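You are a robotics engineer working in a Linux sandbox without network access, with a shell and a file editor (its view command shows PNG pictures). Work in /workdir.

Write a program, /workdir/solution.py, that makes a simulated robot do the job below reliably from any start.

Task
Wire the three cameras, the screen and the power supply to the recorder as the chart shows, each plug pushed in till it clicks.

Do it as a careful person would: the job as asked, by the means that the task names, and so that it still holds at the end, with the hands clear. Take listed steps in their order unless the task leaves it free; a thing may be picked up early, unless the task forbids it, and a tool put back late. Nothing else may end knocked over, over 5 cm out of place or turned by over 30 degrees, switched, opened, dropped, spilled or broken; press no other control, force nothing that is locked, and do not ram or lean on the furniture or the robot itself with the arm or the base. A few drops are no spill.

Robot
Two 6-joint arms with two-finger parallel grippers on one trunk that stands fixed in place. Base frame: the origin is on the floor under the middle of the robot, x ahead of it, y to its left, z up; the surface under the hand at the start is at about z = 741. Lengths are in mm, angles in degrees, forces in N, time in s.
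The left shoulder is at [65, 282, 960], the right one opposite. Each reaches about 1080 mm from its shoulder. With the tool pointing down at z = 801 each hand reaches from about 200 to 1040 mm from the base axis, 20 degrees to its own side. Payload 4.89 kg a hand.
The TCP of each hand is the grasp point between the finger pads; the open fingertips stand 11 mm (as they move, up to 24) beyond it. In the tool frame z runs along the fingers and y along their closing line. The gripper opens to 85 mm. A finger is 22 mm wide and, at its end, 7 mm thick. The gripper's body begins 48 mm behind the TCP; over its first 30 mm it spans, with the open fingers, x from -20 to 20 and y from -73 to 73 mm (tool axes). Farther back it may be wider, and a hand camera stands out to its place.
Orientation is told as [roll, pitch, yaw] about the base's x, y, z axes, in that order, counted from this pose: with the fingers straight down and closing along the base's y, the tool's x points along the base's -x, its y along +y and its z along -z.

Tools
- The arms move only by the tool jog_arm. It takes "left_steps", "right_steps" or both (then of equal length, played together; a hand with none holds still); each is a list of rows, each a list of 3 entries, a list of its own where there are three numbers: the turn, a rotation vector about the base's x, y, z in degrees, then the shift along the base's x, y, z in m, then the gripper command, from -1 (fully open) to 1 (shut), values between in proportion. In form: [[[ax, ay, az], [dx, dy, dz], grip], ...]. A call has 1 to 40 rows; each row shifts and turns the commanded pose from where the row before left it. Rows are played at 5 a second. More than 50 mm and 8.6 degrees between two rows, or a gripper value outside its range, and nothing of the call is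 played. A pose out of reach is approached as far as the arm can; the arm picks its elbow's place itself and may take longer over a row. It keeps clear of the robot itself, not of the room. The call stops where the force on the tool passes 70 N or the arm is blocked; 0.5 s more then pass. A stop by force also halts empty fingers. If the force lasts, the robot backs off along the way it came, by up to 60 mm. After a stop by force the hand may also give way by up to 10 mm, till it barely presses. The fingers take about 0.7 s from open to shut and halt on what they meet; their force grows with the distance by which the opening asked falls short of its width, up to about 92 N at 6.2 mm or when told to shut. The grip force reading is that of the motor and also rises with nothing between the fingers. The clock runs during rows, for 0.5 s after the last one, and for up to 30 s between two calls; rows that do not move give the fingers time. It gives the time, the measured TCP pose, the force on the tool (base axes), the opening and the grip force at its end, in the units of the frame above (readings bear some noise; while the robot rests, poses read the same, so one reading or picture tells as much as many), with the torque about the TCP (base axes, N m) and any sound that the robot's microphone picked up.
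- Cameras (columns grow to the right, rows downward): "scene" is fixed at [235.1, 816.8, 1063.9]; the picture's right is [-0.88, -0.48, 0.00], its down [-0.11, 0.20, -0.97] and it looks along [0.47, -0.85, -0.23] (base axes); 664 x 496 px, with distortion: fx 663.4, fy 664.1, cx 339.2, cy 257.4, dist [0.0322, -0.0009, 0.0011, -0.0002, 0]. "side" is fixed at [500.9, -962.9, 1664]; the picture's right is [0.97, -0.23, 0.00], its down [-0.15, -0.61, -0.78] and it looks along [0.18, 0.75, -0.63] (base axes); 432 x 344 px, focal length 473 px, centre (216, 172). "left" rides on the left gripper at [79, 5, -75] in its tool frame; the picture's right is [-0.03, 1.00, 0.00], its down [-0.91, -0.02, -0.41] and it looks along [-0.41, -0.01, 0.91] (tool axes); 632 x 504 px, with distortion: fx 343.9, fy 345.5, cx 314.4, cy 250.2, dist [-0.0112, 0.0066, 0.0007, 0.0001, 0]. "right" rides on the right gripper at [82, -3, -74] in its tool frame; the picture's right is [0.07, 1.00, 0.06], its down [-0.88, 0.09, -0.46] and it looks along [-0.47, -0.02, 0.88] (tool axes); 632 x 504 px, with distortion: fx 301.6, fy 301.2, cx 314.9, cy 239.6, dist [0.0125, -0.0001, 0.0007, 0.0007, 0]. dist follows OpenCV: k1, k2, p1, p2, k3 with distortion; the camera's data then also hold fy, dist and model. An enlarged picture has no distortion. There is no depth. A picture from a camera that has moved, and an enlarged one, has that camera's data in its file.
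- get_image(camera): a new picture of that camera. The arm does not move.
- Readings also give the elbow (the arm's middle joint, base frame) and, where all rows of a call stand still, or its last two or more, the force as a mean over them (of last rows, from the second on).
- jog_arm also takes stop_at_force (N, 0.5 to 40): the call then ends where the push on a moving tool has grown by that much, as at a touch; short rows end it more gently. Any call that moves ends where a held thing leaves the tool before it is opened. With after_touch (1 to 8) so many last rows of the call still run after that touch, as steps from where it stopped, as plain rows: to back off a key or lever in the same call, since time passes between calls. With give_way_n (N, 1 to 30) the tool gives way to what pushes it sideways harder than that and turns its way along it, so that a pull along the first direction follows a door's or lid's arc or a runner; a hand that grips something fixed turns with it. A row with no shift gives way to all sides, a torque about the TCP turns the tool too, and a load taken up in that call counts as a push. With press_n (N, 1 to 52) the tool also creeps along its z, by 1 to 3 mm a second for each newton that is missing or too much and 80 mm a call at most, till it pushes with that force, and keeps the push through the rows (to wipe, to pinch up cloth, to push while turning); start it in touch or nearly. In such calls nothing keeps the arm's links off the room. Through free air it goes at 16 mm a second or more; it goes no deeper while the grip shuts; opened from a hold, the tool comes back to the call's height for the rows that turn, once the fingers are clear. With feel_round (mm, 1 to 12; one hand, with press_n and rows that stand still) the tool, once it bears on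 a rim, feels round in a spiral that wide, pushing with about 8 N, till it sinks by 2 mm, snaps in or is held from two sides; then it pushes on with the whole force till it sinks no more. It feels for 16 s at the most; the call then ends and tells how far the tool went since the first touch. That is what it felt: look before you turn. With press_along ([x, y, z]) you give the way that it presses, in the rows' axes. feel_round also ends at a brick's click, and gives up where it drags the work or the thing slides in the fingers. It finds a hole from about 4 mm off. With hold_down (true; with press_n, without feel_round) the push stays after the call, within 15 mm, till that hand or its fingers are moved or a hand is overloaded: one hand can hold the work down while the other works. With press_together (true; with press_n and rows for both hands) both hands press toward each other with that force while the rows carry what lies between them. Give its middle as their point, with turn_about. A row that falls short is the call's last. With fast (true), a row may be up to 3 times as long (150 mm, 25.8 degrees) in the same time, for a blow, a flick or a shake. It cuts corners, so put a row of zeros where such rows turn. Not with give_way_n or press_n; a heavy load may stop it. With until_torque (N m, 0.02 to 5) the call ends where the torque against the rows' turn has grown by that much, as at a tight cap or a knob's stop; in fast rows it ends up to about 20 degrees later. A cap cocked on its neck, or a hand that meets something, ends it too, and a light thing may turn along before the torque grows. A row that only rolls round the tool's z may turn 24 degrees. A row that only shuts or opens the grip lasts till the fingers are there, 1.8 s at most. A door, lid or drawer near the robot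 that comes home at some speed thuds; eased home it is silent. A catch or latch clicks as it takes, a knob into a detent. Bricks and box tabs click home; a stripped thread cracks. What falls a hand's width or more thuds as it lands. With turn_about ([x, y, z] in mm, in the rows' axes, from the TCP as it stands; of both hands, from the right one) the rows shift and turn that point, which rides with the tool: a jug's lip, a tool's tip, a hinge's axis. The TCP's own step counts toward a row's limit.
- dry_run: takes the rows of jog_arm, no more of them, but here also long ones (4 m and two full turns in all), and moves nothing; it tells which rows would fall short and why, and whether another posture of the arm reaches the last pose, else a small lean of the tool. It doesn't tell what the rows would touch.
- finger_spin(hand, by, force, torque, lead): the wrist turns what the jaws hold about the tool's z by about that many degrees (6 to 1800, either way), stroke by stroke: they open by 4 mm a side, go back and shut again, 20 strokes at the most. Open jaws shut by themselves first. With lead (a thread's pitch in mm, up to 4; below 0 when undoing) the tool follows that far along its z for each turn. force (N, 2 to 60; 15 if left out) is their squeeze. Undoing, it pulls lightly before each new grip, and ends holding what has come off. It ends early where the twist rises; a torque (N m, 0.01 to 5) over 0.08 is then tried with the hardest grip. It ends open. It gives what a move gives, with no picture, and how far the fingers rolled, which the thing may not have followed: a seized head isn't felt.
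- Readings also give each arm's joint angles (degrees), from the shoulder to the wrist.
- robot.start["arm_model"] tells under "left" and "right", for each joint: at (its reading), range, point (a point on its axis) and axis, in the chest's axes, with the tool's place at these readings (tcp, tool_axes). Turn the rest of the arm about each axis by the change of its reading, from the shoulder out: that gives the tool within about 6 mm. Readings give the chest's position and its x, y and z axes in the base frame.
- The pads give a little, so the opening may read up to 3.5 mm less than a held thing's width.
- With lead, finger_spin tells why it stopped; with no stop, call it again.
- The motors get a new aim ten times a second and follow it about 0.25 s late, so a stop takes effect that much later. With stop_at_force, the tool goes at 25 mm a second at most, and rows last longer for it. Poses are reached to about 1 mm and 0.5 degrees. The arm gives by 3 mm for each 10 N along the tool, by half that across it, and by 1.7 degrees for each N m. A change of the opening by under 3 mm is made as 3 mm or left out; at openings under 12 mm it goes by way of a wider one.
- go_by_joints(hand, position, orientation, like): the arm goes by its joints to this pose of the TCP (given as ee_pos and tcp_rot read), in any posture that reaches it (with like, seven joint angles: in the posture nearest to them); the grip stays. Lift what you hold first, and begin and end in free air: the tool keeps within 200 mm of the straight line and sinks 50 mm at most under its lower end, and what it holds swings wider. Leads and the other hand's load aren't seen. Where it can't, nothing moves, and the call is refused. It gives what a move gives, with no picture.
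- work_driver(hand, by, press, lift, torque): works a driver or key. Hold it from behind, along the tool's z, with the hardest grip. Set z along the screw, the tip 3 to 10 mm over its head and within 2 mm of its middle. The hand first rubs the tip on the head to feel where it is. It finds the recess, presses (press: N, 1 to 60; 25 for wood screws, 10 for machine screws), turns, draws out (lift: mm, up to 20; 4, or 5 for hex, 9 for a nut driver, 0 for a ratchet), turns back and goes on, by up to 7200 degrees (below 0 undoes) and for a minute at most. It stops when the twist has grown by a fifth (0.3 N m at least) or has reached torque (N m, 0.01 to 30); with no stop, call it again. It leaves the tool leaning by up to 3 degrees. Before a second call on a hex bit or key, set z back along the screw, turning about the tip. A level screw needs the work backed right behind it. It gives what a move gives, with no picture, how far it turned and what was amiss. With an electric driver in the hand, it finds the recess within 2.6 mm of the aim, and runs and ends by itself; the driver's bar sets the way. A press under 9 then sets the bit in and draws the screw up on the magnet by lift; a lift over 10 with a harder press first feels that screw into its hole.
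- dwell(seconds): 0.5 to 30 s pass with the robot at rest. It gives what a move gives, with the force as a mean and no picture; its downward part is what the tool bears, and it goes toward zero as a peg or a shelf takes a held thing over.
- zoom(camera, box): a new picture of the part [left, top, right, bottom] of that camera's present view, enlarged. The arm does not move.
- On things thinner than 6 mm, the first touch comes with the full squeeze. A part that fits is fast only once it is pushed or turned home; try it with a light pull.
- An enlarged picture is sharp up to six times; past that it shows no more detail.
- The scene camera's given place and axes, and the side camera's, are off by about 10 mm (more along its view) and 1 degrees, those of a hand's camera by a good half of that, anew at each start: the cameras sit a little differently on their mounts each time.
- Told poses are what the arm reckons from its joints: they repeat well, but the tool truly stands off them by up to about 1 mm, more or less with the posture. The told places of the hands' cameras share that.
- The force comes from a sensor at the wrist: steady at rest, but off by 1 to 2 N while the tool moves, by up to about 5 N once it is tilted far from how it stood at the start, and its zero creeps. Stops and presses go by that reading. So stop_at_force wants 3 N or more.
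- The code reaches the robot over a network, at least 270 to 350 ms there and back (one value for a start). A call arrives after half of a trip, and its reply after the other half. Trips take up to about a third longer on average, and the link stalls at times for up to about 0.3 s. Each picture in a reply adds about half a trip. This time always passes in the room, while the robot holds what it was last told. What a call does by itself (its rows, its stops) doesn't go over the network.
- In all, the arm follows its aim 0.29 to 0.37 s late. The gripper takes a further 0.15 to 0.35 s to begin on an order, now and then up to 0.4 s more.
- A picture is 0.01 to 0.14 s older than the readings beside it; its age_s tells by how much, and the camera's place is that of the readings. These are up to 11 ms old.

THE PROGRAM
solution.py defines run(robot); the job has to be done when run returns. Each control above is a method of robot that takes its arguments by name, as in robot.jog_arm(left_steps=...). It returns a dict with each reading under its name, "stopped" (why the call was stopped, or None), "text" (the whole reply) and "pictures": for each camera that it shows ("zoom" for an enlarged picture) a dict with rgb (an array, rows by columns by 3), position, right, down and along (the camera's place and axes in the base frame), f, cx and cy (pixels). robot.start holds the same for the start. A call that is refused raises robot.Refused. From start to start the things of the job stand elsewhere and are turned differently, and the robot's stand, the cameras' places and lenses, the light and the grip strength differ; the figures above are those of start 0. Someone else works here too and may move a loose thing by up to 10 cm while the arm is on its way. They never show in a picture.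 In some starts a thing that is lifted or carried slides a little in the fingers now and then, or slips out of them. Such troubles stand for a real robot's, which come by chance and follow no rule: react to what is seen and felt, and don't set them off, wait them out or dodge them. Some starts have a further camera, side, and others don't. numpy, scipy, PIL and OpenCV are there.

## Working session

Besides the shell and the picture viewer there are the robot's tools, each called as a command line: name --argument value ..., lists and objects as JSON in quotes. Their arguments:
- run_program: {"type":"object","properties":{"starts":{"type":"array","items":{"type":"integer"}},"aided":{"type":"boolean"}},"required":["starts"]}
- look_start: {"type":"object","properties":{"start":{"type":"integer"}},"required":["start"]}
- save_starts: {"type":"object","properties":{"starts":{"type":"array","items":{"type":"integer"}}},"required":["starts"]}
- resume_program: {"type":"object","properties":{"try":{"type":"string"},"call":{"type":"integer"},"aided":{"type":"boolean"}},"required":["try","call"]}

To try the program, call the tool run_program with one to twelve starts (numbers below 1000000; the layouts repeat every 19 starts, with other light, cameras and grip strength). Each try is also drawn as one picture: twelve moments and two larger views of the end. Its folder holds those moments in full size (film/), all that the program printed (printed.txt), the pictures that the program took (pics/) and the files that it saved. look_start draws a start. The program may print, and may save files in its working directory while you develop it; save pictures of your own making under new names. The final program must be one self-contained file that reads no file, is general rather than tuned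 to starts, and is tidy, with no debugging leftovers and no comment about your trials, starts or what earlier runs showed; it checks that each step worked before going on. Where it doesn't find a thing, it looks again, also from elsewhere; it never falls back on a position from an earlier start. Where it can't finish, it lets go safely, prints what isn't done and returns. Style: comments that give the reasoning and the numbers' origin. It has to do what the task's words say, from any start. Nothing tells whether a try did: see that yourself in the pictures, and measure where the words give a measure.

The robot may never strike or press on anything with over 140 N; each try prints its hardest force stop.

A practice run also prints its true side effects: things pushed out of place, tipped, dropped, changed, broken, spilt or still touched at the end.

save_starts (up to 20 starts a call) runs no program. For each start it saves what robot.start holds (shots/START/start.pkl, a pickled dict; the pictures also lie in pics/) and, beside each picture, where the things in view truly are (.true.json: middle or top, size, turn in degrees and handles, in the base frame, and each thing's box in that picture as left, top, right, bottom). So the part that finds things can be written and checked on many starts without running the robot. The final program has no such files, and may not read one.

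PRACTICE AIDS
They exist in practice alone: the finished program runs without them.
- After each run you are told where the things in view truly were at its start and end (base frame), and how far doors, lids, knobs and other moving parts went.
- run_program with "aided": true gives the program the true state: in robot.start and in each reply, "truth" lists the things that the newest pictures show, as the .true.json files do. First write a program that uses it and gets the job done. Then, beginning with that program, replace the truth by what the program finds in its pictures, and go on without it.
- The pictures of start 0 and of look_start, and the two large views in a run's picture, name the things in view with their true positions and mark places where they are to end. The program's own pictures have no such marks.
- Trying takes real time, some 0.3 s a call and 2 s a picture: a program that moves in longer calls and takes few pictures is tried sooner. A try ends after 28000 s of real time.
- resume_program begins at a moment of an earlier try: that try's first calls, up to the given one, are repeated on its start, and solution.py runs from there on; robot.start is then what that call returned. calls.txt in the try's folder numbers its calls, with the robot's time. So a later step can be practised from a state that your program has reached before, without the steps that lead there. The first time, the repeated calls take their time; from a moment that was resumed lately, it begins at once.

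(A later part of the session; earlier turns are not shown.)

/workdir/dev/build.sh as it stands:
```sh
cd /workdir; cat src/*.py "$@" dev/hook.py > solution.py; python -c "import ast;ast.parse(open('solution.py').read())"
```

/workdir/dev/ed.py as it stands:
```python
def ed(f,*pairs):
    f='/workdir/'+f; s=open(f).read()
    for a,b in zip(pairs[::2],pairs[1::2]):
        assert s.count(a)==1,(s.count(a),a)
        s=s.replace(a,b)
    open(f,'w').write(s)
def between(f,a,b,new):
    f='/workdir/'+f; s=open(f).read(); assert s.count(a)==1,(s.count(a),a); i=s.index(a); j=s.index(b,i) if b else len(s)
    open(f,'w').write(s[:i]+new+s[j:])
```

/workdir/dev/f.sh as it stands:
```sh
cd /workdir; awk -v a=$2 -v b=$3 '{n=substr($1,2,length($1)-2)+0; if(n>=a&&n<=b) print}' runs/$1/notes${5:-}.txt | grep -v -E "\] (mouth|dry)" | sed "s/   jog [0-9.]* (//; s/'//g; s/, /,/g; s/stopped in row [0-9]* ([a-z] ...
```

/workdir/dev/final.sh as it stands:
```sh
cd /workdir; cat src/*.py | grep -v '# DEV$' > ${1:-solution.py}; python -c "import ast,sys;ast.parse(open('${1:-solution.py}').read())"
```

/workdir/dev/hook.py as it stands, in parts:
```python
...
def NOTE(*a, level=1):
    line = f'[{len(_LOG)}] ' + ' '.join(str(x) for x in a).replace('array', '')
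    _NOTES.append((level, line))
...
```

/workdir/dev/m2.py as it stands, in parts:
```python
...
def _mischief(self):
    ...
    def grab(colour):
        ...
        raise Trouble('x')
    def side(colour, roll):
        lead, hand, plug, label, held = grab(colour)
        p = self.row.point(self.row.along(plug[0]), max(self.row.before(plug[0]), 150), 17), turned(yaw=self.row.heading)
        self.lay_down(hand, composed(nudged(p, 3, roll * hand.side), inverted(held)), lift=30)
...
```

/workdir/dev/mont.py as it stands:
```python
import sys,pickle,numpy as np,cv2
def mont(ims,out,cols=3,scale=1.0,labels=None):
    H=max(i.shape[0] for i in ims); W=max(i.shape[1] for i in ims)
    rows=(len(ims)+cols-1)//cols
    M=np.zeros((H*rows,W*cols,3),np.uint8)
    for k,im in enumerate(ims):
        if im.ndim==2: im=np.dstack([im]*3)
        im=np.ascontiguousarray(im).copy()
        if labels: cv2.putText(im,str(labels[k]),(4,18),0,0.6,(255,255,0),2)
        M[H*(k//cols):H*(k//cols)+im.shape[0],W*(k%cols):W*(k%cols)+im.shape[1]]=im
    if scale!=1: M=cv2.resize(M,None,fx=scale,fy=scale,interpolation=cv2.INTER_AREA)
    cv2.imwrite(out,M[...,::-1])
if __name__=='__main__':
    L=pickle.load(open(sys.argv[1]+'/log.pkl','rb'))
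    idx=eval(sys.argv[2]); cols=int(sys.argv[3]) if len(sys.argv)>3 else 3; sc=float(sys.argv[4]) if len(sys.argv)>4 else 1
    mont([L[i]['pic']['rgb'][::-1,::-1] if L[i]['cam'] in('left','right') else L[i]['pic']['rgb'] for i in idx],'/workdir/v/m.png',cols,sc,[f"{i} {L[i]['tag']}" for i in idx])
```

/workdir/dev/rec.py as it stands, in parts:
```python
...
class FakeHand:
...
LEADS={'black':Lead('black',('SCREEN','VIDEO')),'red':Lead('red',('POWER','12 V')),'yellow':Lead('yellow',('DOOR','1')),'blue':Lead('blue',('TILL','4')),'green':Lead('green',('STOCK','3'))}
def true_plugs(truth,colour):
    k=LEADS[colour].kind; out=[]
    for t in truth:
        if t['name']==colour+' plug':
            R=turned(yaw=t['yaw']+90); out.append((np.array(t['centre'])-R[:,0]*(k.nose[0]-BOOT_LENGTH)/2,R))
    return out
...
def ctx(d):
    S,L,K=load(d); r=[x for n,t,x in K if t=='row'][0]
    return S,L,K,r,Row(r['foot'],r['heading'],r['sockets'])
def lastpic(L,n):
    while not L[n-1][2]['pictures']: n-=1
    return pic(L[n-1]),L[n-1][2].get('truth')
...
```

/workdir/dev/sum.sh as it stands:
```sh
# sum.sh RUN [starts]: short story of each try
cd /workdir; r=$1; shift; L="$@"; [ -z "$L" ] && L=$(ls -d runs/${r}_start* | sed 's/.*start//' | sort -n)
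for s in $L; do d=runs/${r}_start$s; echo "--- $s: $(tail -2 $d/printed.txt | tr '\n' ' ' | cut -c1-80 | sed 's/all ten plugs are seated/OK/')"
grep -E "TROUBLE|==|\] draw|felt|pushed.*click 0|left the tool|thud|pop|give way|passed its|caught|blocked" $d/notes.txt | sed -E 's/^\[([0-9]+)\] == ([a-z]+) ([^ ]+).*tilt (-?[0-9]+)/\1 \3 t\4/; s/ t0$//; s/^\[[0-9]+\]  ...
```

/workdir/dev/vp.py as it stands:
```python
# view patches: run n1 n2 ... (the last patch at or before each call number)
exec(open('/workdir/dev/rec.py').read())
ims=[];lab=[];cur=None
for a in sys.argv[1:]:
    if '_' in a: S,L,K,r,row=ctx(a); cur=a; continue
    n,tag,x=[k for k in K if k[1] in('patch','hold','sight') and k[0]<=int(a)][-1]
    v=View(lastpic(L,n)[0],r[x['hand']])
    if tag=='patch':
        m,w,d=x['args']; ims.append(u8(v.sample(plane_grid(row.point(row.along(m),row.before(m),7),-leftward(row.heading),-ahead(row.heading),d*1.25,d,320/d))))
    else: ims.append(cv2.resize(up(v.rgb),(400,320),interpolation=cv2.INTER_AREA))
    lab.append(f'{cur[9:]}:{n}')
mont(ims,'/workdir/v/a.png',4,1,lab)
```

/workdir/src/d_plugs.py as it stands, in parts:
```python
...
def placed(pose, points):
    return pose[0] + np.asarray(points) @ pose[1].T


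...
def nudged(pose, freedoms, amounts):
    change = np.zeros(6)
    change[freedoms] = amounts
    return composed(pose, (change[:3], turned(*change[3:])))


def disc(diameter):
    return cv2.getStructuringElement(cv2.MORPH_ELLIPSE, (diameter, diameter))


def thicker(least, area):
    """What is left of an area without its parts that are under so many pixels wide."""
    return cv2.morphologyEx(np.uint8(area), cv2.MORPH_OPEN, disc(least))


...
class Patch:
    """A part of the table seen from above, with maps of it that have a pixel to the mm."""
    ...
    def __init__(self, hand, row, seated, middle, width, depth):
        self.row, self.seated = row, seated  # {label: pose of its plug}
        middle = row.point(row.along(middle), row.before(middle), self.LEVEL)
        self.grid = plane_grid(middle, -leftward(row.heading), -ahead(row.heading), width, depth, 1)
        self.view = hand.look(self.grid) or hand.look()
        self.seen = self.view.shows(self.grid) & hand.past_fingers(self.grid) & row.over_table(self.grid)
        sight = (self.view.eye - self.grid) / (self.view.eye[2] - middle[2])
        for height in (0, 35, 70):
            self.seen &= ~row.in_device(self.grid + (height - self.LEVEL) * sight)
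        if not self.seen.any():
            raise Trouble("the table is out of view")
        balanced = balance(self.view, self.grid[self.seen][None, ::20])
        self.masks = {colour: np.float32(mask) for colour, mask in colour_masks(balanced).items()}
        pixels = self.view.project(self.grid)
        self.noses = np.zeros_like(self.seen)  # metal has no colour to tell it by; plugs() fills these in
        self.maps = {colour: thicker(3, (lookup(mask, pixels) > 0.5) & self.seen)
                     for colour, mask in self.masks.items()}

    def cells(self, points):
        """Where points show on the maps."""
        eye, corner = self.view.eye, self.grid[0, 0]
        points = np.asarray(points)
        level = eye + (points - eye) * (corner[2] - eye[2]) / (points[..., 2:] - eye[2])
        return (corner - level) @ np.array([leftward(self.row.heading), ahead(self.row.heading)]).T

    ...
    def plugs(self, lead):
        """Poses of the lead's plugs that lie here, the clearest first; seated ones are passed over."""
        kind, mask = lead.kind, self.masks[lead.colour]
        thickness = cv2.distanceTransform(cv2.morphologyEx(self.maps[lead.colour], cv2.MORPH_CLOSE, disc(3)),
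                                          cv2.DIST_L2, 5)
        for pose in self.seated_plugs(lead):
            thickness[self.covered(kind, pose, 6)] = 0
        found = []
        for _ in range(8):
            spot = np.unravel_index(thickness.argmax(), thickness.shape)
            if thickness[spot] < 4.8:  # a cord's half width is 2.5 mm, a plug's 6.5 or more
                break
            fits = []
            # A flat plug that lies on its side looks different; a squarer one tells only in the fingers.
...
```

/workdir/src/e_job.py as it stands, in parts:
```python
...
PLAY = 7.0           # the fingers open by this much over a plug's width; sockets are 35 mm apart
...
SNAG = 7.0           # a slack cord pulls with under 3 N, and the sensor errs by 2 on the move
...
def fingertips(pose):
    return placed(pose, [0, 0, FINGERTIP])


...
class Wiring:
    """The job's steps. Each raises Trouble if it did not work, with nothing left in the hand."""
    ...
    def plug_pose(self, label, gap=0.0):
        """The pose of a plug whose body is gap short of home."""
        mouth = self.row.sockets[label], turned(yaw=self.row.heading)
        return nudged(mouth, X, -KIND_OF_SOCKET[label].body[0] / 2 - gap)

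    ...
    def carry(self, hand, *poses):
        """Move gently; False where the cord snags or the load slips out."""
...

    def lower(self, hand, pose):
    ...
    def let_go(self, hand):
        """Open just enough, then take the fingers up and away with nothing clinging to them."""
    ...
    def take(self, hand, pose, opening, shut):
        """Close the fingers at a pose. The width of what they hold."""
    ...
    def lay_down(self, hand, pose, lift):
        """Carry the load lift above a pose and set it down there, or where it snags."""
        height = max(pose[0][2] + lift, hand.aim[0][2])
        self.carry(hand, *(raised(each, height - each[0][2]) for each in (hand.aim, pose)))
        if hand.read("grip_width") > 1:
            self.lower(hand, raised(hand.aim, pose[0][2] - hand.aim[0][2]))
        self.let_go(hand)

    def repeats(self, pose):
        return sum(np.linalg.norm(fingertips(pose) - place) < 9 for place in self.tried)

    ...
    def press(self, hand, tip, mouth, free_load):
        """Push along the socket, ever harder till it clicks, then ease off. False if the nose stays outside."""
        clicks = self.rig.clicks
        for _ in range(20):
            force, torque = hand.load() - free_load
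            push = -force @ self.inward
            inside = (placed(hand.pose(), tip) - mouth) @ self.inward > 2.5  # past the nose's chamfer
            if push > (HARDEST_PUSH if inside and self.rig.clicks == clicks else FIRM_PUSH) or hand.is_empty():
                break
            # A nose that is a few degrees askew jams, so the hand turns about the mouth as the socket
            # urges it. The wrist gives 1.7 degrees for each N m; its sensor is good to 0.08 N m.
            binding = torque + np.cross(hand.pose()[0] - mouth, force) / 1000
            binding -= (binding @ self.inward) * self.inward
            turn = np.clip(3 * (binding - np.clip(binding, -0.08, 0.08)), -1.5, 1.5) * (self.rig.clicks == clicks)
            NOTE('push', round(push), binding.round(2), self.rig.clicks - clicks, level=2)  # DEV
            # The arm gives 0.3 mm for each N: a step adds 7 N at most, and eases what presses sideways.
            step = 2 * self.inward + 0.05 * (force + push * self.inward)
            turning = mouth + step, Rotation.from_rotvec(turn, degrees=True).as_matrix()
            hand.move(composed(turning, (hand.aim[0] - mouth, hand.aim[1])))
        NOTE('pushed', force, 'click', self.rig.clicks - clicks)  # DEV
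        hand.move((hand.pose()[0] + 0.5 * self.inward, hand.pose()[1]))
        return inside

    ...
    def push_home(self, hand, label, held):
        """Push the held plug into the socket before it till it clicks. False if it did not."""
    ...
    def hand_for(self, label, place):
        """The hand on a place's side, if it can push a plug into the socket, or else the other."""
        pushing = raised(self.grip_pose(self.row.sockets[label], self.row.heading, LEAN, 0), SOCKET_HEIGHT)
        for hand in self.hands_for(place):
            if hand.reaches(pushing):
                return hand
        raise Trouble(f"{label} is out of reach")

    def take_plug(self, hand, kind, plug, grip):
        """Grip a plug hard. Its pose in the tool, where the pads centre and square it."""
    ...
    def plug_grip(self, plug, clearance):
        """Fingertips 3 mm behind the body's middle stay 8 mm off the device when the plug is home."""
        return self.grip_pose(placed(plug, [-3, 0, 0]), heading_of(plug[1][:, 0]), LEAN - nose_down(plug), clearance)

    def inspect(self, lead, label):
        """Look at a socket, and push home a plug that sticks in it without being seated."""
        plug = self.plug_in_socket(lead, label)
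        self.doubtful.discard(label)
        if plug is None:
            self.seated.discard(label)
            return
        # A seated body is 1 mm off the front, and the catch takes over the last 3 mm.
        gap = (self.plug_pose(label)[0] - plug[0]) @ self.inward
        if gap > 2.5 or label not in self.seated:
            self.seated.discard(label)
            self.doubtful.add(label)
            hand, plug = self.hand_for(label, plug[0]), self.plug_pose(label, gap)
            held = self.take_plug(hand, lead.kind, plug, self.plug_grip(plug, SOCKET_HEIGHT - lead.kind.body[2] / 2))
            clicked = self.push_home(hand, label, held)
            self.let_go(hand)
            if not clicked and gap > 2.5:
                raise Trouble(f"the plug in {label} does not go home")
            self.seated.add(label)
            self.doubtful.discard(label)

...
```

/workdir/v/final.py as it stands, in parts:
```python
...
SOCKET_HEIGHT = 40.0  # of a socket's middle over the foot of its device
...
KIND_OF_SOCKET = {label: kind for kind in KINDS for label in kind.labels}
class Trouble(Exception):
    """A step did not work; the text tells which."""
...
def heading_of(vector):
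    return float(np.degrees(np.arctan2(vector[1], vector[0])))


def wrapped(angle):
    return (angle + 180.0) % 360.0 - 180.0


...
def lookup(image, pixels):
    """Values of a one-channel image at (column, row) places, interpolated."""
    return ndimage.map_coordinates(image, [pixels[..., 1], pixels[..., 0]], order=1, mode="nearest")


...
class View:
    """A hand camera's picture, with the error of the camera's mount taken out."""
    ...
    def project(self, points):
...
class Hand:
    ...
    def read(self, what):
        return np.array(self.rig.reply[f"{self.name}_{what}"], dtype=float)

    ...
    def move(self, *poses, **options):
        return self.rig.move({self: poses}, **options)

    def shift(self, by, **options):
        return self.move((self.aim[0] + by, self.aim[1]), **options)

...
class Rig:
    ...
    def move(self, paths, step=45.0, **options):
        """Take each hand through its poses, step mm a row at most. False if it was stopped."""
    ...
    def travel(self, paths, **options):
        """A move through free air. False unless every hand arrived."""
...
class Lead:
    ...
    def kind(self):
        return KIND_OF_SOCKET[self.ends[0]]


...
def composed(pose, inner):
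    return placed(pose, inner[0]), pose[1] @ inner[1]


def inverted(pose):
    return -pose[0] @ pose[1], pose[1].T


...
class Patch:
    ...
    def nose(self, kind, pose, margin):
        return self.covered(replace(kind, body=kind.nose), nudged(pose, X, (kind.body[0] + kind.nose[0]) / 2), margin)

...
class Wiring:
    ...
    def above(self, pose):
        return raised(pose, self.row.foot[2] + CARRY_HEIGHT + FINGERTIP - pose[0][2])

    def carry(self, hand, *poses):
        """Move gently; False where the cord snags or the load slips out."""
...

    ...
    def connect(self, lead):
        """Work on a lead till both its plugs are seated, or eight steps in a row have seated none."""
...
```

View /workdir/v/a.png

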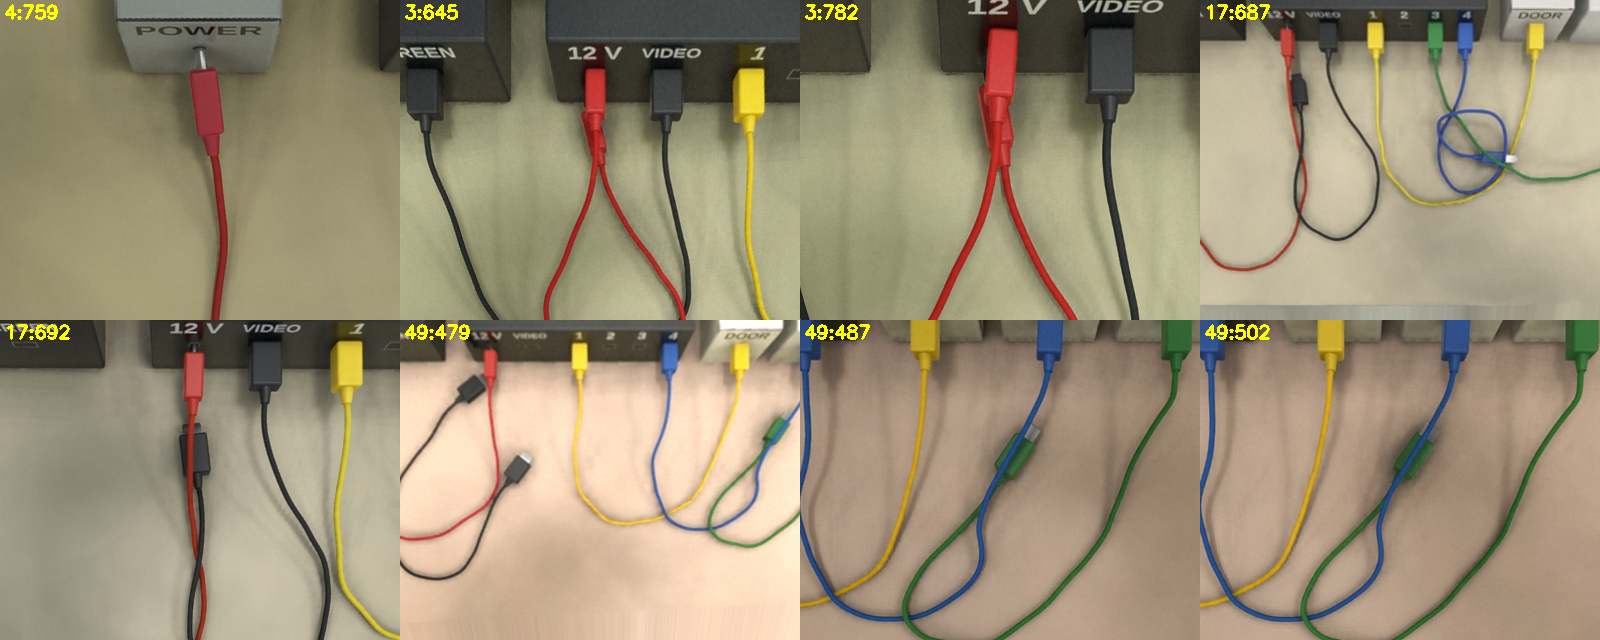

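```bash
cd /workdir && nproc && cp -r src v/src_before && python - <<'EOF'
exec(open('dev/ed.py').read())
f='src/d_plugs.py'
ed(f,'''        pixels = self.view.project(self.grid)
        self.noses''','''        self.pixels = self.view.project(self.grid)
        self.noses''','''        self.maps = {colour: thicker(3, (lookup(mask, pixels) > 0.5) & self.seen)
                     for colour, mask in self.masks.items()}
''','''        self.maps = {colour: self.mapped(mask) for colour, mask in self.masks.items()}

    def mapped(self, mask):
        return thicker(3, (lookup(mask, self.pixels) > 0.5) & self.seen)

    def bridged(self, colour):
        """A lead's mask, filled in where another cord, 7 mm wide with its blur, runs over it."""
        scale = self.view.picture["f"] / (self.view.eye[2] - self.row.foot[2])
        others = np.max([mask for other, mask in self.masks.items() if other != colour], axis=0)
        closed = cv2.morphologyEx(self.masks[colour], cv2.MORPH_CLOSE, disc(2 * round(4.5 * scale) + 1))
        return np.maximum(self.masks[colour], closed * cv2.dilate(others, disc(2 * round(scale) + 1)))
''','''        kind, mask = lead.kind, self.masks[lead.colour]
        thickness = cv2.distanceTransform(cv2.morphologyEx(self.maps[lead.colour], cv2.MORPH_CLOSE, disc(3)),
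                                          cv2.DIST_L2, 5)
''','''        kind, mask = lead.kind, self.bridged(lead.colour)
        thickness = cv2.distanceTransform(cv2.morphologyEx(self.mapped(mask), cv2.MORPH_CLOSE, disc(3)), cv2.DIST_L2, 5)
''')
f='src/e_job.py'
ed(f,'''            hand, plug = self.hand_for(label, plug[0]), self.plug_pose(label, gap)
            held = self.take_plug(hand, lead.kind, plug, self.plug_grip(plug, SOCKET_HEIGHT - lead.kind.body[2] / 2))
            clicked = self.push_home(hand, label, held)
''','''            hand, straight = self.hand_for(label, plug[0]), self.plug_pose(label, gap)
            grip = self.plug_grip(straight, SOCKET_HEIGHT - lead.kind.body[2] / 2)
            if gap > 2.5 and self.repeats(grip):
                return self.draw_out(hand, lead.kind, plug)
            self.tried.append(fingertips(grip))
            clicked = self.push_home(hand, label, self.take_plug(hand, lead.kind, straight, grip))
''','''    def inspect(self, lead, label):''','''    def draw_out(self, hand, kind, plug):
        """Take out a plug that hangs askew in its socket and lay it down, to begin again from the table."""
        # Such a plug droops, so the fingers reach down to just over the 15 mm of a lying one.
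        self.take(hand, self.plug_grip(plug, clearance=17), kind.body[1] + 2 * PLAY, 0)
        if hand.shift(-20 * self.inward, step=4, stop_at_force=40):
            self.lay_down(hand, self.plug_grip(nudged(plug, X, -100), clearance=1.2), lift=22)
        else:
            self.let_go(hand)

    def inspect(self, lead, label):''',"a step adds 7 N at most, and eases","a step adds about 7 N, and eases")
EOF
cat > dev/p3.py <<'EOF'
exec(open('/workdir/dev/rec.py').read())
import multiprocessing as mp
cv2.setNumThreads(1)
BR=Patch.bridged
def one(d):
    S,L,K,r,row=ctx(d); W=Wiring(None,row,list(LEADS.values())); out=[]
    P=[k for k in K if k[1]=='patch' and k[2]['args'][1]>250]
    for n,tag,x in P[::2]:
        p,truth=lastpic(L,n); v=View(p,r[x['hand']])
        pa=Patch(FakeHand(v,x['pose']),row,{l:W.plug_pose(l) for l in x['seated']},*x['args'])
        for c,lead in LEADS.items():
            if set(lead.ends)<=x['seated']: continue
            T=true_plugs(truth,c)
            res=[]
            for mode in (0,1):
                Patch.bridged=BR if mode else (lambda s,c:s.masks[c])
                F=pa.plugs(lead); res.append(F)
            def inside(pose): return lookup(np.pad(np.float32(pa.seen),1),1+pa.cells(placed(pose,list(product((-30,25),(-14,14),[0]))))).min()>0.5
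            for t in T:
                if t[0][2]-row.foot[2]<16 and inside(t):
                    e=[min([(np.linalg.norm((f[0]-t[0])[:2]),abs(wrapped(heading_of(f[1][:,0])-heading_of(t[1][:,0])))) for f in F],default=(99,0)) for F in res]
                    out.append(('T',d,n,c,x['args'][1],e))
            for mode,F in enumerate(res):
                for f in F:
                    if inside(f) and all(np.linalg.norm((f[0]-t[0])[:2])>(12 if t[0][2]-row.foot[2]<16 else 45) for t in T): out.append(('F',d,n,c,x['args'][1],mode))
    return out
if __name__=='__main__':
    runs=[os.path.basename(d) for a in sys.argv[1:] for d in glob.glob(f'/workdir/runs/{a}_start*')]
    O=sum(mp.Pool().map(one,runs,1),[]); pickle.dump(O,open('/workdir/v/p3.pkl','wb'))
    for w in (600,300):
        E=np.array([o[5] for o in O if o[0]=='T' and o[4]==w])
        for m in (0,1):
            ok=(E[:,m,0]<8)&(E[:,m,1]<25)
            print(w,m,len(E),'miss',(~ok).sum(),'err',np.percentile(E[ok,m],[50,95],axis=0).T.ravel(),'false',sum(o[0]=='F' and o[4]==w and o[5]==m for o in O))
EOF
OMP_NUM_THREADS=1 timeout 570 python dev/p3.py 018 013
```

```text
2
```

```bash
cd /workdir && pkill -f p3.py; sed -i 's/P\[::2\]/P[::3]/; s/mp.Pool()/mp.get_context("spawn").Pool(2)/' dev/p3.py && OMP_NUM_THREADS=1 OPENBLAS_NUM_THREADS=1 timeout 1700 python dev/p3.py 018 013
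```

```text
600 0 440 miss 20 err [1.13 2.46 0.55 2.42] false 1
600 1 440 miss 8 err [1.13 2.43 0.55 2.33] false 0
300 0 187 miss 4 err [0.81 1.62 0.36 1.1 ] false 0
300 1 187 miss 2 err [0.81 1.61 0.36 1.09] false 1
```

```bash
cd /workdir && python - <<'EOF'
s=open('dev/m2.py').read()
s=s[:s.index('    def side(')]+'''    for colour, depth in (('red', 2.5), ('blue', 4), ('black', 3)):
        lead, hand, plug, label, held = grab(colour)
        b = composed(self.plug_pose(label, 30), inverted(held))
        self.carry(hand, self.above(hand.aim), self.above(b), b)
        hand.move(composed(self.plug_pose(label, lead.kind.nose[0] - depth), inverted(held)), step=3, stop_at_force=12)
        self.let_go(hand)
        self.doubtful.add(label)
        if colour != 'red':
            self.tried.append(fingertips(self.plug_grip(self.plug_pose(label, 7), SOCKET_HEIGHT - 7)))
        NOTE('== MISCHIEF done tilt 0')
        self.connect(lead)
Wiring.wire = _mischief
'''
open('dev/m3.py','w').write(s)
EOF
sh dev/final.sh v/final.py; awk 'length>120' v/final.py; sh dev/build.sh dev/m3.py
```

```text
(no output)
```

run_program --starts '[4,3,0,1]' --aided true

```text
start 4: the program ran to its end; ended at 870 s after 479 calls; force stops 0; side effects: none; picture: runs/019_start4/film.png
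truly, at the start (base frame, mm): red lead middle [631.0, 381.0, 751.0]; red plug middle [756.0, 453.0, 755.0], turned -85.0 degrees; red plug middle [761.0, 326.0, 755.0], turned -86.0 degrees; black lead middle [606.0, 202.0, 753.0]; black plug middle [693.0, 241.0, 755.0], turned -94.0 degrees; black plug middle [766.0, 180.0, 755.0], turned -101.0 degrees; yellow lead middle [604.0, 135.0, 752.0]; yellow plug middle [743.0, 131.0, 756.0], turned -116.0 degrees; yellow plug middle [703.0, 64.0, 756.0], turned -77.0 degrees; blue lead middle [534.0, -134.0, 751.0]; blue plug middle [657.0, -77.0, 756.0], turned -68.0 degrees; blue plug middle [649.0, -104.0, 756.0], turned -58.0 degrees; green lead middle [668.0, -326.0, 752.0]; green plug middle [788.0, -226.0, 756.0], turned -38.0 degrees; green plug middle [749.0, -288.0, 756.0], turned -48.0 degrees
truly, at the end (base frame, mm): red lead middle [664.0, 365.0, 766.0]; red plug middle [776.0, 493.0, 789.0], turned -88.0 degrees; red plug middle [782.0, 238.0, 789.0], turned -89.0 degrees; black lead middle [658.0, 262.0, 767.0]; black plug middle [779.0, 353.0, 789.0], turned -89.0 degrees; black plug middle [783.0, 190.0, 788.0], turned -89.0 degrees; yellow lead middle [603.0, 136.0, 752.0]; yellow plug middle [742.0, 132.0, 756.0], turned -115.0 degrees; yellow plug middle [703.0, 64.0, 756.0], turned -77.0 degrees; blue lead middle [666.0, -60.0, 766.0]; blue plug middle [789.0, 30.0, 789.0], turned -89.0 degrees; blue plug middle [793.0, -137.0, 789.0], turned -89.0 degrees; green lead middle [668.0, -326.0, 752.0]; green plug middle [788.0, -226.0, 756.0], turned -38.0 degrees; green plug middle [749.0, -288.0, 756.0], turned -48.0 degrees
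red lead: the fingers did not close on the plug
not plugged in: 1, 3, DOOR, STOCK
real 1248 cpu 57

start 3: the program ran to its end; ended at 724 s after 391 calls; force stops 0; side effects: none; picture: runs/019_start3/film.png
truly, at the start (base frame, mm): red lead middle [621.0, 224.0, 749.0]; red plug middle [700.0, 297.0, 752.0], turned -73.0 degrees; red plug middle [766.0, 259.0, 752.0], turned -74.0 degrees; black lead middle [663.0, 48.0, 749.0]; black plug middle [793.0, 9.0, 752.0], turned -134.0 degrees; black plug middle [756.0, -12.0, 752.0], turned -117.0 degrees; yellow lead middle [695.0, -92.0, 749.0]; yellow plug middle [799.0, -73.0, 753.0], turned -98.0 degrees; yellow plug middle [842.0, -101.0, 753.0], turned -90.0 degrees; blue lead middle [691.0, -336.0, 749.0]; blue plug middle [796.0, -287.0, 753.0], turned -90.0 degrees; blue plug middle [838.0, -353.0, 753.0], turned -82.0 degrees; green lead middle [616.0, -422.0, 750.0]; green plug middle [723.0, -345.0, 753.0], turned -101.0 degrees; green plug middle [762.0, -490.0, 753.0], turned -91.0 degrees
truly, at the end (base frame, mm): red lead middle [765.0, 155.0, 763.0]; red plug middle [883.0, 281.0, 786.0], turned -91.0 degrees; red plug middle [877.0, 26.0, 785.0], turned -92.0 degrees; black lead middle [755.0, 53.0, 763.0]; black plug middle [879.0, 141.0, 785.0], turned -91.0 degrees; black plug middle [876.0, -22.0, 786.0], turned -91.0 degrees; yellow lead middle [695.0, -92.0, 749.0]; yellow plug middle [799.0, -73.0, 753.0], turned -98.0 degrees; yellow plug middle [842.0, -101.0, 753.0], turned -90.0 degrees; blue lead middle [750.0, -283.0, 763.0]; blue plug middle [875.0, -182.0, 786.0], turned -91.0 degrees; blue plug middle [871.0, -349.0, 786.0], turned -91.0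 degrees; green lead middle [630.0, -414.0, 749.0]; green plug middle [752.0, -331.0, 754.0], turned -97.0 degrees; green plug middle [762.0, -490.0, 753.0], turned -91.0 degrees
not plugged in: 1, 3, DOOR, STOCK
real 1068 cpu 44

start 0: the program ran to its end; ended at 919 s after 487 calls; force stops 0; side effects: none; picture: runs/019_start0/film.png
truly, at the start (base frame, mm): red lead middle [601.0, 267.0, 746.0]; red plug middle [596.0, 380.0, 747.0], turned -35.0 degrees; red plug middle [752.0, 353.0, 747.0], turned -61.0 degrees; black lead middle [641.0, 250.0, 744.0]; black plug middle [777.0, 268.0, 747.0], turned -93.0 degrees; black plug middle [753.0, 176.0, 747.0], turned -114.0 degrees; yellow lead middle [634.0, 7.0, 746.0]; yellow plug middle [686.0, 117.0, 749.0], turned -39.0 degrees; yellow plug middle [779.0, 45.0, 748.0], turned -73.0 degrees; blue lead middle [671.0, -7.0, 745.0]; blue plug middle [781.0, -93.0, 748.0], turned -131.0 degrees; blue plug middle [749.0, -92.0, 748.0], turned -126.0 degrees; green lead middle [670.0, -231.0, 744.0]; green plug middle [796.0, -152.0, 748.0], turned -69.0 degrees; green plug middle [801.0, -300.0, 748.0], turned -98.0 degrees
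truly, at the end (base frame, mm): red lead middle [674.0, 294.0, 757.0]; red plug middle [774.0, 441.0, 781.0], turned -84.0 degrees; red plug middle [793.0, 187.0, 782.0], turned -86.0 degrees; black lead middle [676.0, 250.0, 757.0]; black plug middle [785.0, 302.0, 781.0], turned -86.0 degrees; black plug middle [797.0, 139.0, 781.0], turned -86.0 degrees; yellow lead middle [613.0, -12.0, 745.0]; yellow plug middle [640.0, 104.0, 748.0], turned -42.0 degrees; yellow plug middle [766.0, 40.0, 748.0], turned -60.0 degrees; blue lead middle [693.0, -107.0, 760.0]; blue plug middle [811.0, -20.0, 782.0], turned -85.0 degrees; blue plug middle [823.0, -186.0, 781.0], turned -86.0 degrees; green lead middle [670.0, -231.0, 744.0]; green plug middle [795.0, -153.0, 748.0], turned -68.0 degrees; green plug middle [801.0, -300.0, 748.0], turned -98.0 degrees
red lead: the fingers did not close on the plug
black lead: something is in the fingers' way
not plugged in: 1, 3, DOOR, STOCK
real 1385 cpu 65

start 1: the program ran to its end; ended at 928 s after 494 calls; force stops 0; side effects: none; picture: runs/019_start1/film.png
truly, at the start (base frame, mm): red lead middle [690.0, 415.0, 747.0]; red plug middle [828.0, 429.0, 751.0], turned -111.0 degrees; red plug middle [772.0, 281.0, 751.0], turned -144.0 degrees; black lead middle [708.0, 168.0, 748.0]; black plug middle [831.0, 115.0, 751.0], turned -134.0 degrees; black plug middle [784.0, 70.0, 751.0], turned -122.0 degrees; yellow lead middle [636.0, 79.0, 749.0]; yellow plug middle [733.0, -7.0, 752.0], turned -149.0 degrees; yellow plug middle [691.0, -44.0, 752.0], turned -148.0 degrees; blue lead middle [601.0, -237.0, 748.0]; blue plug middle [710.0, -159.0, 752.0], turned -64.0 degrees; blue plug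 middle [730.0, -215.0, 752.0], turned -69.0 degrees; green lead middle [550.0, -352.0, 748.0]; green plug middle [661.0, -332.0, 752.0], turned -102.0 degrees; green plug middle [690.0, -386.0, 752.0], turned -91.0 degrees
truly, at the end (base frame, mm): red lead middle [742.0, 217.0, 763.0]; red plug middle [869.0, 332.0, 784.0], turned -95.0 degrees; red plug middle [845.0, 78.0, 784.0], turned -96.0 degrees; black lead middle [677.0, 190.0, 748.0]; black plug middle [846.0, 190.0, 751.0], turned -94.0 degrees; black plug middle [745.0, 116.0, 752.0], turned -107.0 degrees; yellow lead middle [636.0, 78.0, 750.0]; yellow plug middle [733.0, -6.0, 752.0], turned -150.0 degrees; yellow plug middle [691.0, -44.0, 752.0], turned -148.0 degrees; blue lead middle [696.0, -225.0, 762.0]; blue plug middle [826.0, -129.0, 784.0], turned -95.0 degrees; blue plug middle [810.0, -295.0, 784.0], turned -95.0 degrees; green lead middle [569.0, -335.0, 748.0]; green plug middle [698.0, -316.0, 752.0], turned -112.0 degrees; green plug middle [690.0, -386.0, 752.0], turned -91.0 degrees
not plugged in: 1, 3, DOOR, SCREEN, STOCK, VIDEO
real 1189 cpu 48
```

```bash
cd /workdir; sh dev/sum.sh 019 | sed 's/left the tool/slip/g; s/== MISCHIEF done tilt 0/M/g' | cut -c1-420; sh dev/f.sh 019_start1 335 494 150 | grep -E "==|draw|width|socket" | head -30; python dev/vp.py 019_start1 360 380 420 490
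```

```text
--- 0: not plugged in: 1, 3, DOOR, STOCK real 1385 cpu 65 
[136] M,! the fingers did not close on the plug,176 12,206 POWER,DRAW-57,[266] M,279 TILL,311 4,[355] M,383 SCREEN,411 yellow,DRAW-5,429 VIDEO,DRAW8,! something is in the fingers' way,444 VIDEO,DRAW8,462 VIDEO,
--- 1: not plugged in: 1, 3, DOOR, SCREEN, STOCK, VIDEO real 1189 cpu 48 
[145] M,158 POWER,188 black,DRAW-5,206 12,[247] M,288 TILL,320 4,DRAW-5,[381] M,
--- 3: not plugged in: 1, 3, DOOR, STOCK real 1068 cpu 44 
[138] M,[151] pushed [-26.9 3.8 4.3] click 0,[153] felt [ 0.7 -12.4 -2.1],177 POWER,[219] M,232 TILL,264 4,[307] M,335 SCREEN,366 VIDEO,
--- 4: not plugged in: 1, 3, DOOR, STOCK real 1248 cpu 57 
[138] M,! the fingers did not close on the plug,178 12,208 POWER,DRAW-37,[244] slip,[269] M,282 TILL,314 4,[358] M,387 VIDEO,418 SCREEN,DRAW-37,437 SCREEN,DRAW-5,455 SCREEN,
[354] draw left grip [-5.  0.  0.] by [-70.  50.   0.] 35
[357] cord width 21.2 39.8
[374] width 21.2 short [ 2.2 -1.6 -0.8]
[381] == MISCHIEF done tilt 0
[384] in socket SCREEN 0.45 [-12.   -5.3   0. ]
[398] in socket SCREEN 0.58 [-12.7  -1.6   0. ]
[412] in socket SCREEN 0.5 [-11.6  -3.5   0. ]
[426] in socket SCREEN 0.45 [-11.7  -5.3   0. ]
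[440] in socket SCREEN 0.6 [-12.4  -1.6   0. ]
[454] in socket SCREEN 0.46 [-12.3  -3.3   0. ]
[468] in socket SCREEN 0.49 [-12.5  -5.5   0. ]
[482] in socket SCREEN 0.67 [-15.4  -1.5   0. ]
```

View /workdir/v/a.png

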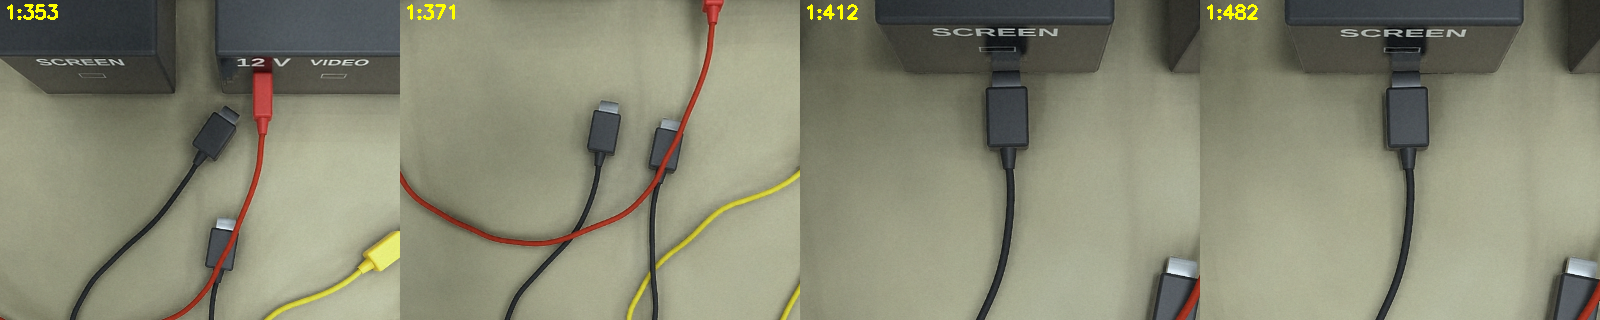

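```bash
cd /workdir && python - <<'EOF'
exec(open('dev/ed.py').read())
f='src/e_job.py'
between(f,'    def draw_out(self, hand, kind, plug):','    def inspect(','''    def draw_out(self, hand, label, plug):
        """Take out a plug that hangs askew in its socket and lay it down, to begin again from the table."""
        # Such a plug droops, so the fingers reach down to just over the 15 mm of a lying one. If they
        # close on nothing, what showed was a plug that has fallen, and the socket is empty as well.
        self.take(hand, self.plug_grip(plug, clearance=17), KIND_OF_SOCKET[label].body[1] + 2 * PLAY, 0)
        if not hand.shift(-20 * self.inward, step=4, stop_at_force=40):
            self.let_go(hand)
            raise Trouble(f"the plug is stuck in {label}")
        self.doubtful.discard(label)
        self.lay_down(hand, self.plug_grip(nudged(plug, X, -100), clearance=1.2), lift=22)

''')
ed(f,"self.draw_out(hand, lead.kind, plug)","self.draw_out(hand, label, plug)")
s=open('dev/m3.py').read()
s=s.replace("(('red', 2.5), ('blue', 4), ('black', 3))","(('black', -1), ('blue', -1), ('red', -1))").replace("if colour != 'red':","if False:")
open('dev/m3.py','w').write(s)
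EOF
sh dev/final.sh v/final.py; awk 'length>120' v/final.py; sh dev/build.sh dev/m3.py; sed -n '/def inspect/,/def advance/p' src/e_job.py
```

```text
    def inspect(self, lead, label):
        """Look at a socket, and push home a plug that sticks in it without being seated."""
        plug = self.plug_in_socket(lead, label)
        self.doubtful.discard(label)
        if plug is None:
            self.seated.discard(label)
            return
        # A seated body is 1 mm off the front, and the catch takes over the last 3 mm.
        gap = (self.plug_pose(label)[0] - plug[0]) @ self.inward
        if gap > 2.5 or label not in self.seated:
            self.seated.discard(label)
            self.doubtful.add(label)
            hand, straight = self.hand_for(label, plug[0]), self.plug_pose(label, gap)
            grip = self.plug_grip(straight, SOCKET_HEIGHT - lead.kind.body[2] / 2)
            if gap > 2.5 and self.repeats(grip):
                return self.draw_out(hand, label, plug)
            self.tried.append(fingertips(grip))
            clicked = self.push_home(hand, label, self.take_plug(hand, lead.kind, straight, grip))
            self.let_go(hand)
            if not clicked and gap > 2.5:
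                raise Trouble(f"the plug in {label} does not go home")
            self.seated.add(label)
            self.doubtful.discard(label)

    def advance(self, lead, fussy):
```

run_program --starts '[1,15,12]' --aided true

```text
start 1: the program ran to its end; ended at 724 s after 416 calls; force stops 0; side effects: none; picture: runs/020_start1/film.png
truly, at the start (base frame, mm): red lead middle [690.0, 415.0, 747.0]; red plug middle [828.0, 429.0, 751.0], turned -111.0 degrees; red plug middle [772.0, 281.0, 751.0], turned -144.0 degrees; black lead middle [708.0, 168.0, 748.0]; black plug middle [831.0, 115.0, 751.0], turned -134.0 degrees; black plug middle [784.0, 70.0, 751.0], turned -122.0 degrees; yellow lead middle [636.0, 79.0, 749.0]; yellow plug middle [733.0, -7.0, 752.0], turned -149.0 degrees; yellow plug middle [691.0, -44.0, 752.0], turned -148.0 degrees; blue lead middle [601.0, -237.0, 748.0]; blue plug middle [710.0, -159.0, 752.0], turned -64.0 degrees; blue plug middle [730.0, -215.0, 752.0], turned -69.0 degrees; green lead middle [550.0, -352.0, 748.0]; green plug middle [661.0, -332.0, 752.0], turned -102.0 degrees; green plug middle [690.0, -386.0, 752.0], turned -91.0 degrees
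truly, at the end (base frame, mm): red lead middle [743.0, 217.0, 763.0]; red plug middle [869.0, 332.0, 784.0], turned -95.0 degrees; red plug middle [845.0, 78.0, 784.0], turned -96.0 degrees; black lead middle [725.0, 124.0, 760.0]; black plug middle [855.0, 192.0, 784.0], turned -95.0 degrees; black plug middle [840.0, 30.0, 784.0], turned -96.0 degrees; yellow lead middle [640.0, 80.0, 749.0]; yellow plug middle [734.0, -6.0, 752.0], turned -154.0 degrees; yellow plug middle [691.0, -44.0, 752.0], turned -148.0 degrees; blue lead middle [696.0, -224.0, 762.0]; blue plug middle [826.0, -129.0, 784.0], turned -95.0 degrees; blue plug middle [810.0, -295.0, 784.0], turned -96.0 degrees; green lead middle [570.0, -334.0, 748.0]; green plug middle [701.0, -316.0, 752.0], turned -112.0 degrees; green plug middle [690.0, -386.0, 752.0], turned -91.0 degrees
black lead: the fingers did not close on the plug
not plugged in: 1, 3, DOOR, STOCK
real 992 cpu 61

start 15: the program ran to its end; ended at 902 s after 496 calls; force stops 0; side effects: none; picture: runs/020_start15/film.png
truly, at the start (base frame, mm): red lead middle [754.0, 349.0, 740.0]; red plug middle [846.0, 458.0, 744.0], turned -44.0 degrees; red plug middle [898.0, 322.0, 744.0], turned -83.0 degrees; black lead middle [757.0, 196.0, 740.0]; black plug middle [885.0, 197.0, 744.0], turned -113.0 degrees; black plug middle [872.0, 126.0, 744.0], turned -102.0 degrees; yellow lead middle [724.0, -12.0, 740.0]; yellow plug middle [848.0, 8.0, 745.0], turned -101.0 degrees; yellow plug middle [850.0, -86.0, 745.0], turned -103.0 degrees; blue lead middle [720.0, -172.0, 740.0]; blue plug middle [828.0, -113.0, 745.0], turned -78.0 degrees; blue plug middle [866.0, -215.0, 745.0], turned -106.0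 degrees; green lead middle [725.0, -348.0, 740.0]; green plug middle [791.0, -271.0, 745.0], turned -51.0 degrees; green plug middle [850.0, -264.0, 745.0], turned -52.0 degrees
truly, at the end (base frame, mm): red lead middle [785.0, 255.0, 756.0]; red plug middle [906.0, 372.0, 777.0], turned -92.0 degrees; red plug middle [893.0, 118.0, 778.0], turned -93.0 degrees; black lead middle [772.0, 161.0, 754.0]; black plug middle [899.0, 233.0, 777.0], turned -93.0 degrees; black plug middle [891.0, 70.0, 777.0], turned -93.0 degrees; yellow lead middle [686.0, 21.0, 740.0]; yellow plug middle [847.0, 9.0, 745.0], turned -98.0 degrees; yellow plug middle [770.0, -13.0, 745.0], turned -90.0 degrees; blue lead middle [755.0, -171.0, 755.0]; blue plug middle [884.0, -90.0, 777.0], turned -93.0 degrees; blue plug middle [876.0, -257.0, 777.0], turned -93.0 degrees; green lead middle [708.0, -349.0, 740.0]; green plug middle [758.0, -285.0, 745.0], turned -70.0 degrees; green plug middle [850.0, -264.0, 745.0], turned -52.0 degrees
black lead: the fingers did not close on the plug
blue lead: the fingers did not close on the plug
red lead: the fingers did not close on the plug
not plugged in: 1, 3, DOOR, STOCK
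real 1138 cpu 64

start 12: the program ran to its end; ended at 907 s after 484 calls; force stops 0; side effects: none; picture: runs/020_start12/film.png
truly, at the start (base frame, mm): red lead middle [626.0, 79.0, 742.0]; red plug middle [639.0, 211.0, 745.0], turned -17.0 degrees; red plug middle [764.0, 144.0, 743.0], turned -44.0 degrees; black lead middle [622.0, 39.0, 741.0]; black plug middle [769.0, -20.0, 743.0], turned -101.0 degrees; black plug middle [676.0, -43.0, 743.0], turned -129.0 degrees; yellow lead middle [630.0, -103.0, 740.0]; yellow plug middle [773.0, -87.0, 744.0], turned -97.0 degrees; yellow plug middle [736.0, -189.0, 744.0], turned -116.0 degrees; blue lead middle [570.0, -277.0, 740.0]; blue plug middle [712.0, -272.0, 744.0], turned -118.0 degrees; blue plug middle [674.0, -359.0, 744.0], turned -122.0 degrees; green lead middle [554.0, -443.0, 740.0]; green plug middle [689.0, -491.0, 744.0], turned -110.0 degrees; green plug middle [630.0, -536.0, 744.0], turned -126.0 degrees
truly, at the end (base frame, mm): red lead middle [715.0, 97.0, 751.0]; red plug middle [836.0, 214.0, 777.0], turned -95.0 degrees; red plug middle [814.0, -40.0, 777.0], turned -95.0 degrees; black lead middle [694.0, 5.0, 754.0]; black plug middle [824.0, 75.0, 777.0], turned -95.0 degrees; black plug middle [810.0, -87.0, 777.0], turned -95.0 degrees; yellow lead middle [550.0, -135.0, 740.0]; yellow plug middle [647.0, -104.0, 744.0], turned -97.0 degrees; yellow plug middle [705.0, -174.0, 744.0], turned -101.0 degrees; blue lead middle [665.0, -324.0, 754.0]; blue plug middle [798.0, -247.0, 777.0], turned -95.0 degrees; blue plug middle [784.0, -414.0, 777.0], turned -95.0 degrees; green lead middle [554.0, -443.0, 740.0]; green plug middle [689.0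, -491.0, 744.0], turned -110.0 degrees; green plug middle [630.0, -536.0, 744.0], turned -126.0 degrees
black lead: the fingers did not close on the plug
not plugged in: 1, 3, DOOR, STOCK
real 1209 cpu 89
```

```bash
cd /workdir && python - <<'EOF'
exec(open('dev/ed.py').read())
ed('src/e_job.py','''        return self.rig.travel({hand: poses}, step=15, stop_at_force=SNAG)
''','''        arrived = self.rig.travel({hand: poses}, step=15, stop_at_force=SNAG)
        if not arrived:
            print(f"a carry ended early: {self.rig.reply['stopped'] or 'out of reach'}")
        return arrived
''')
EOF
sh dev/build.sh
```

```text
(no output)
```

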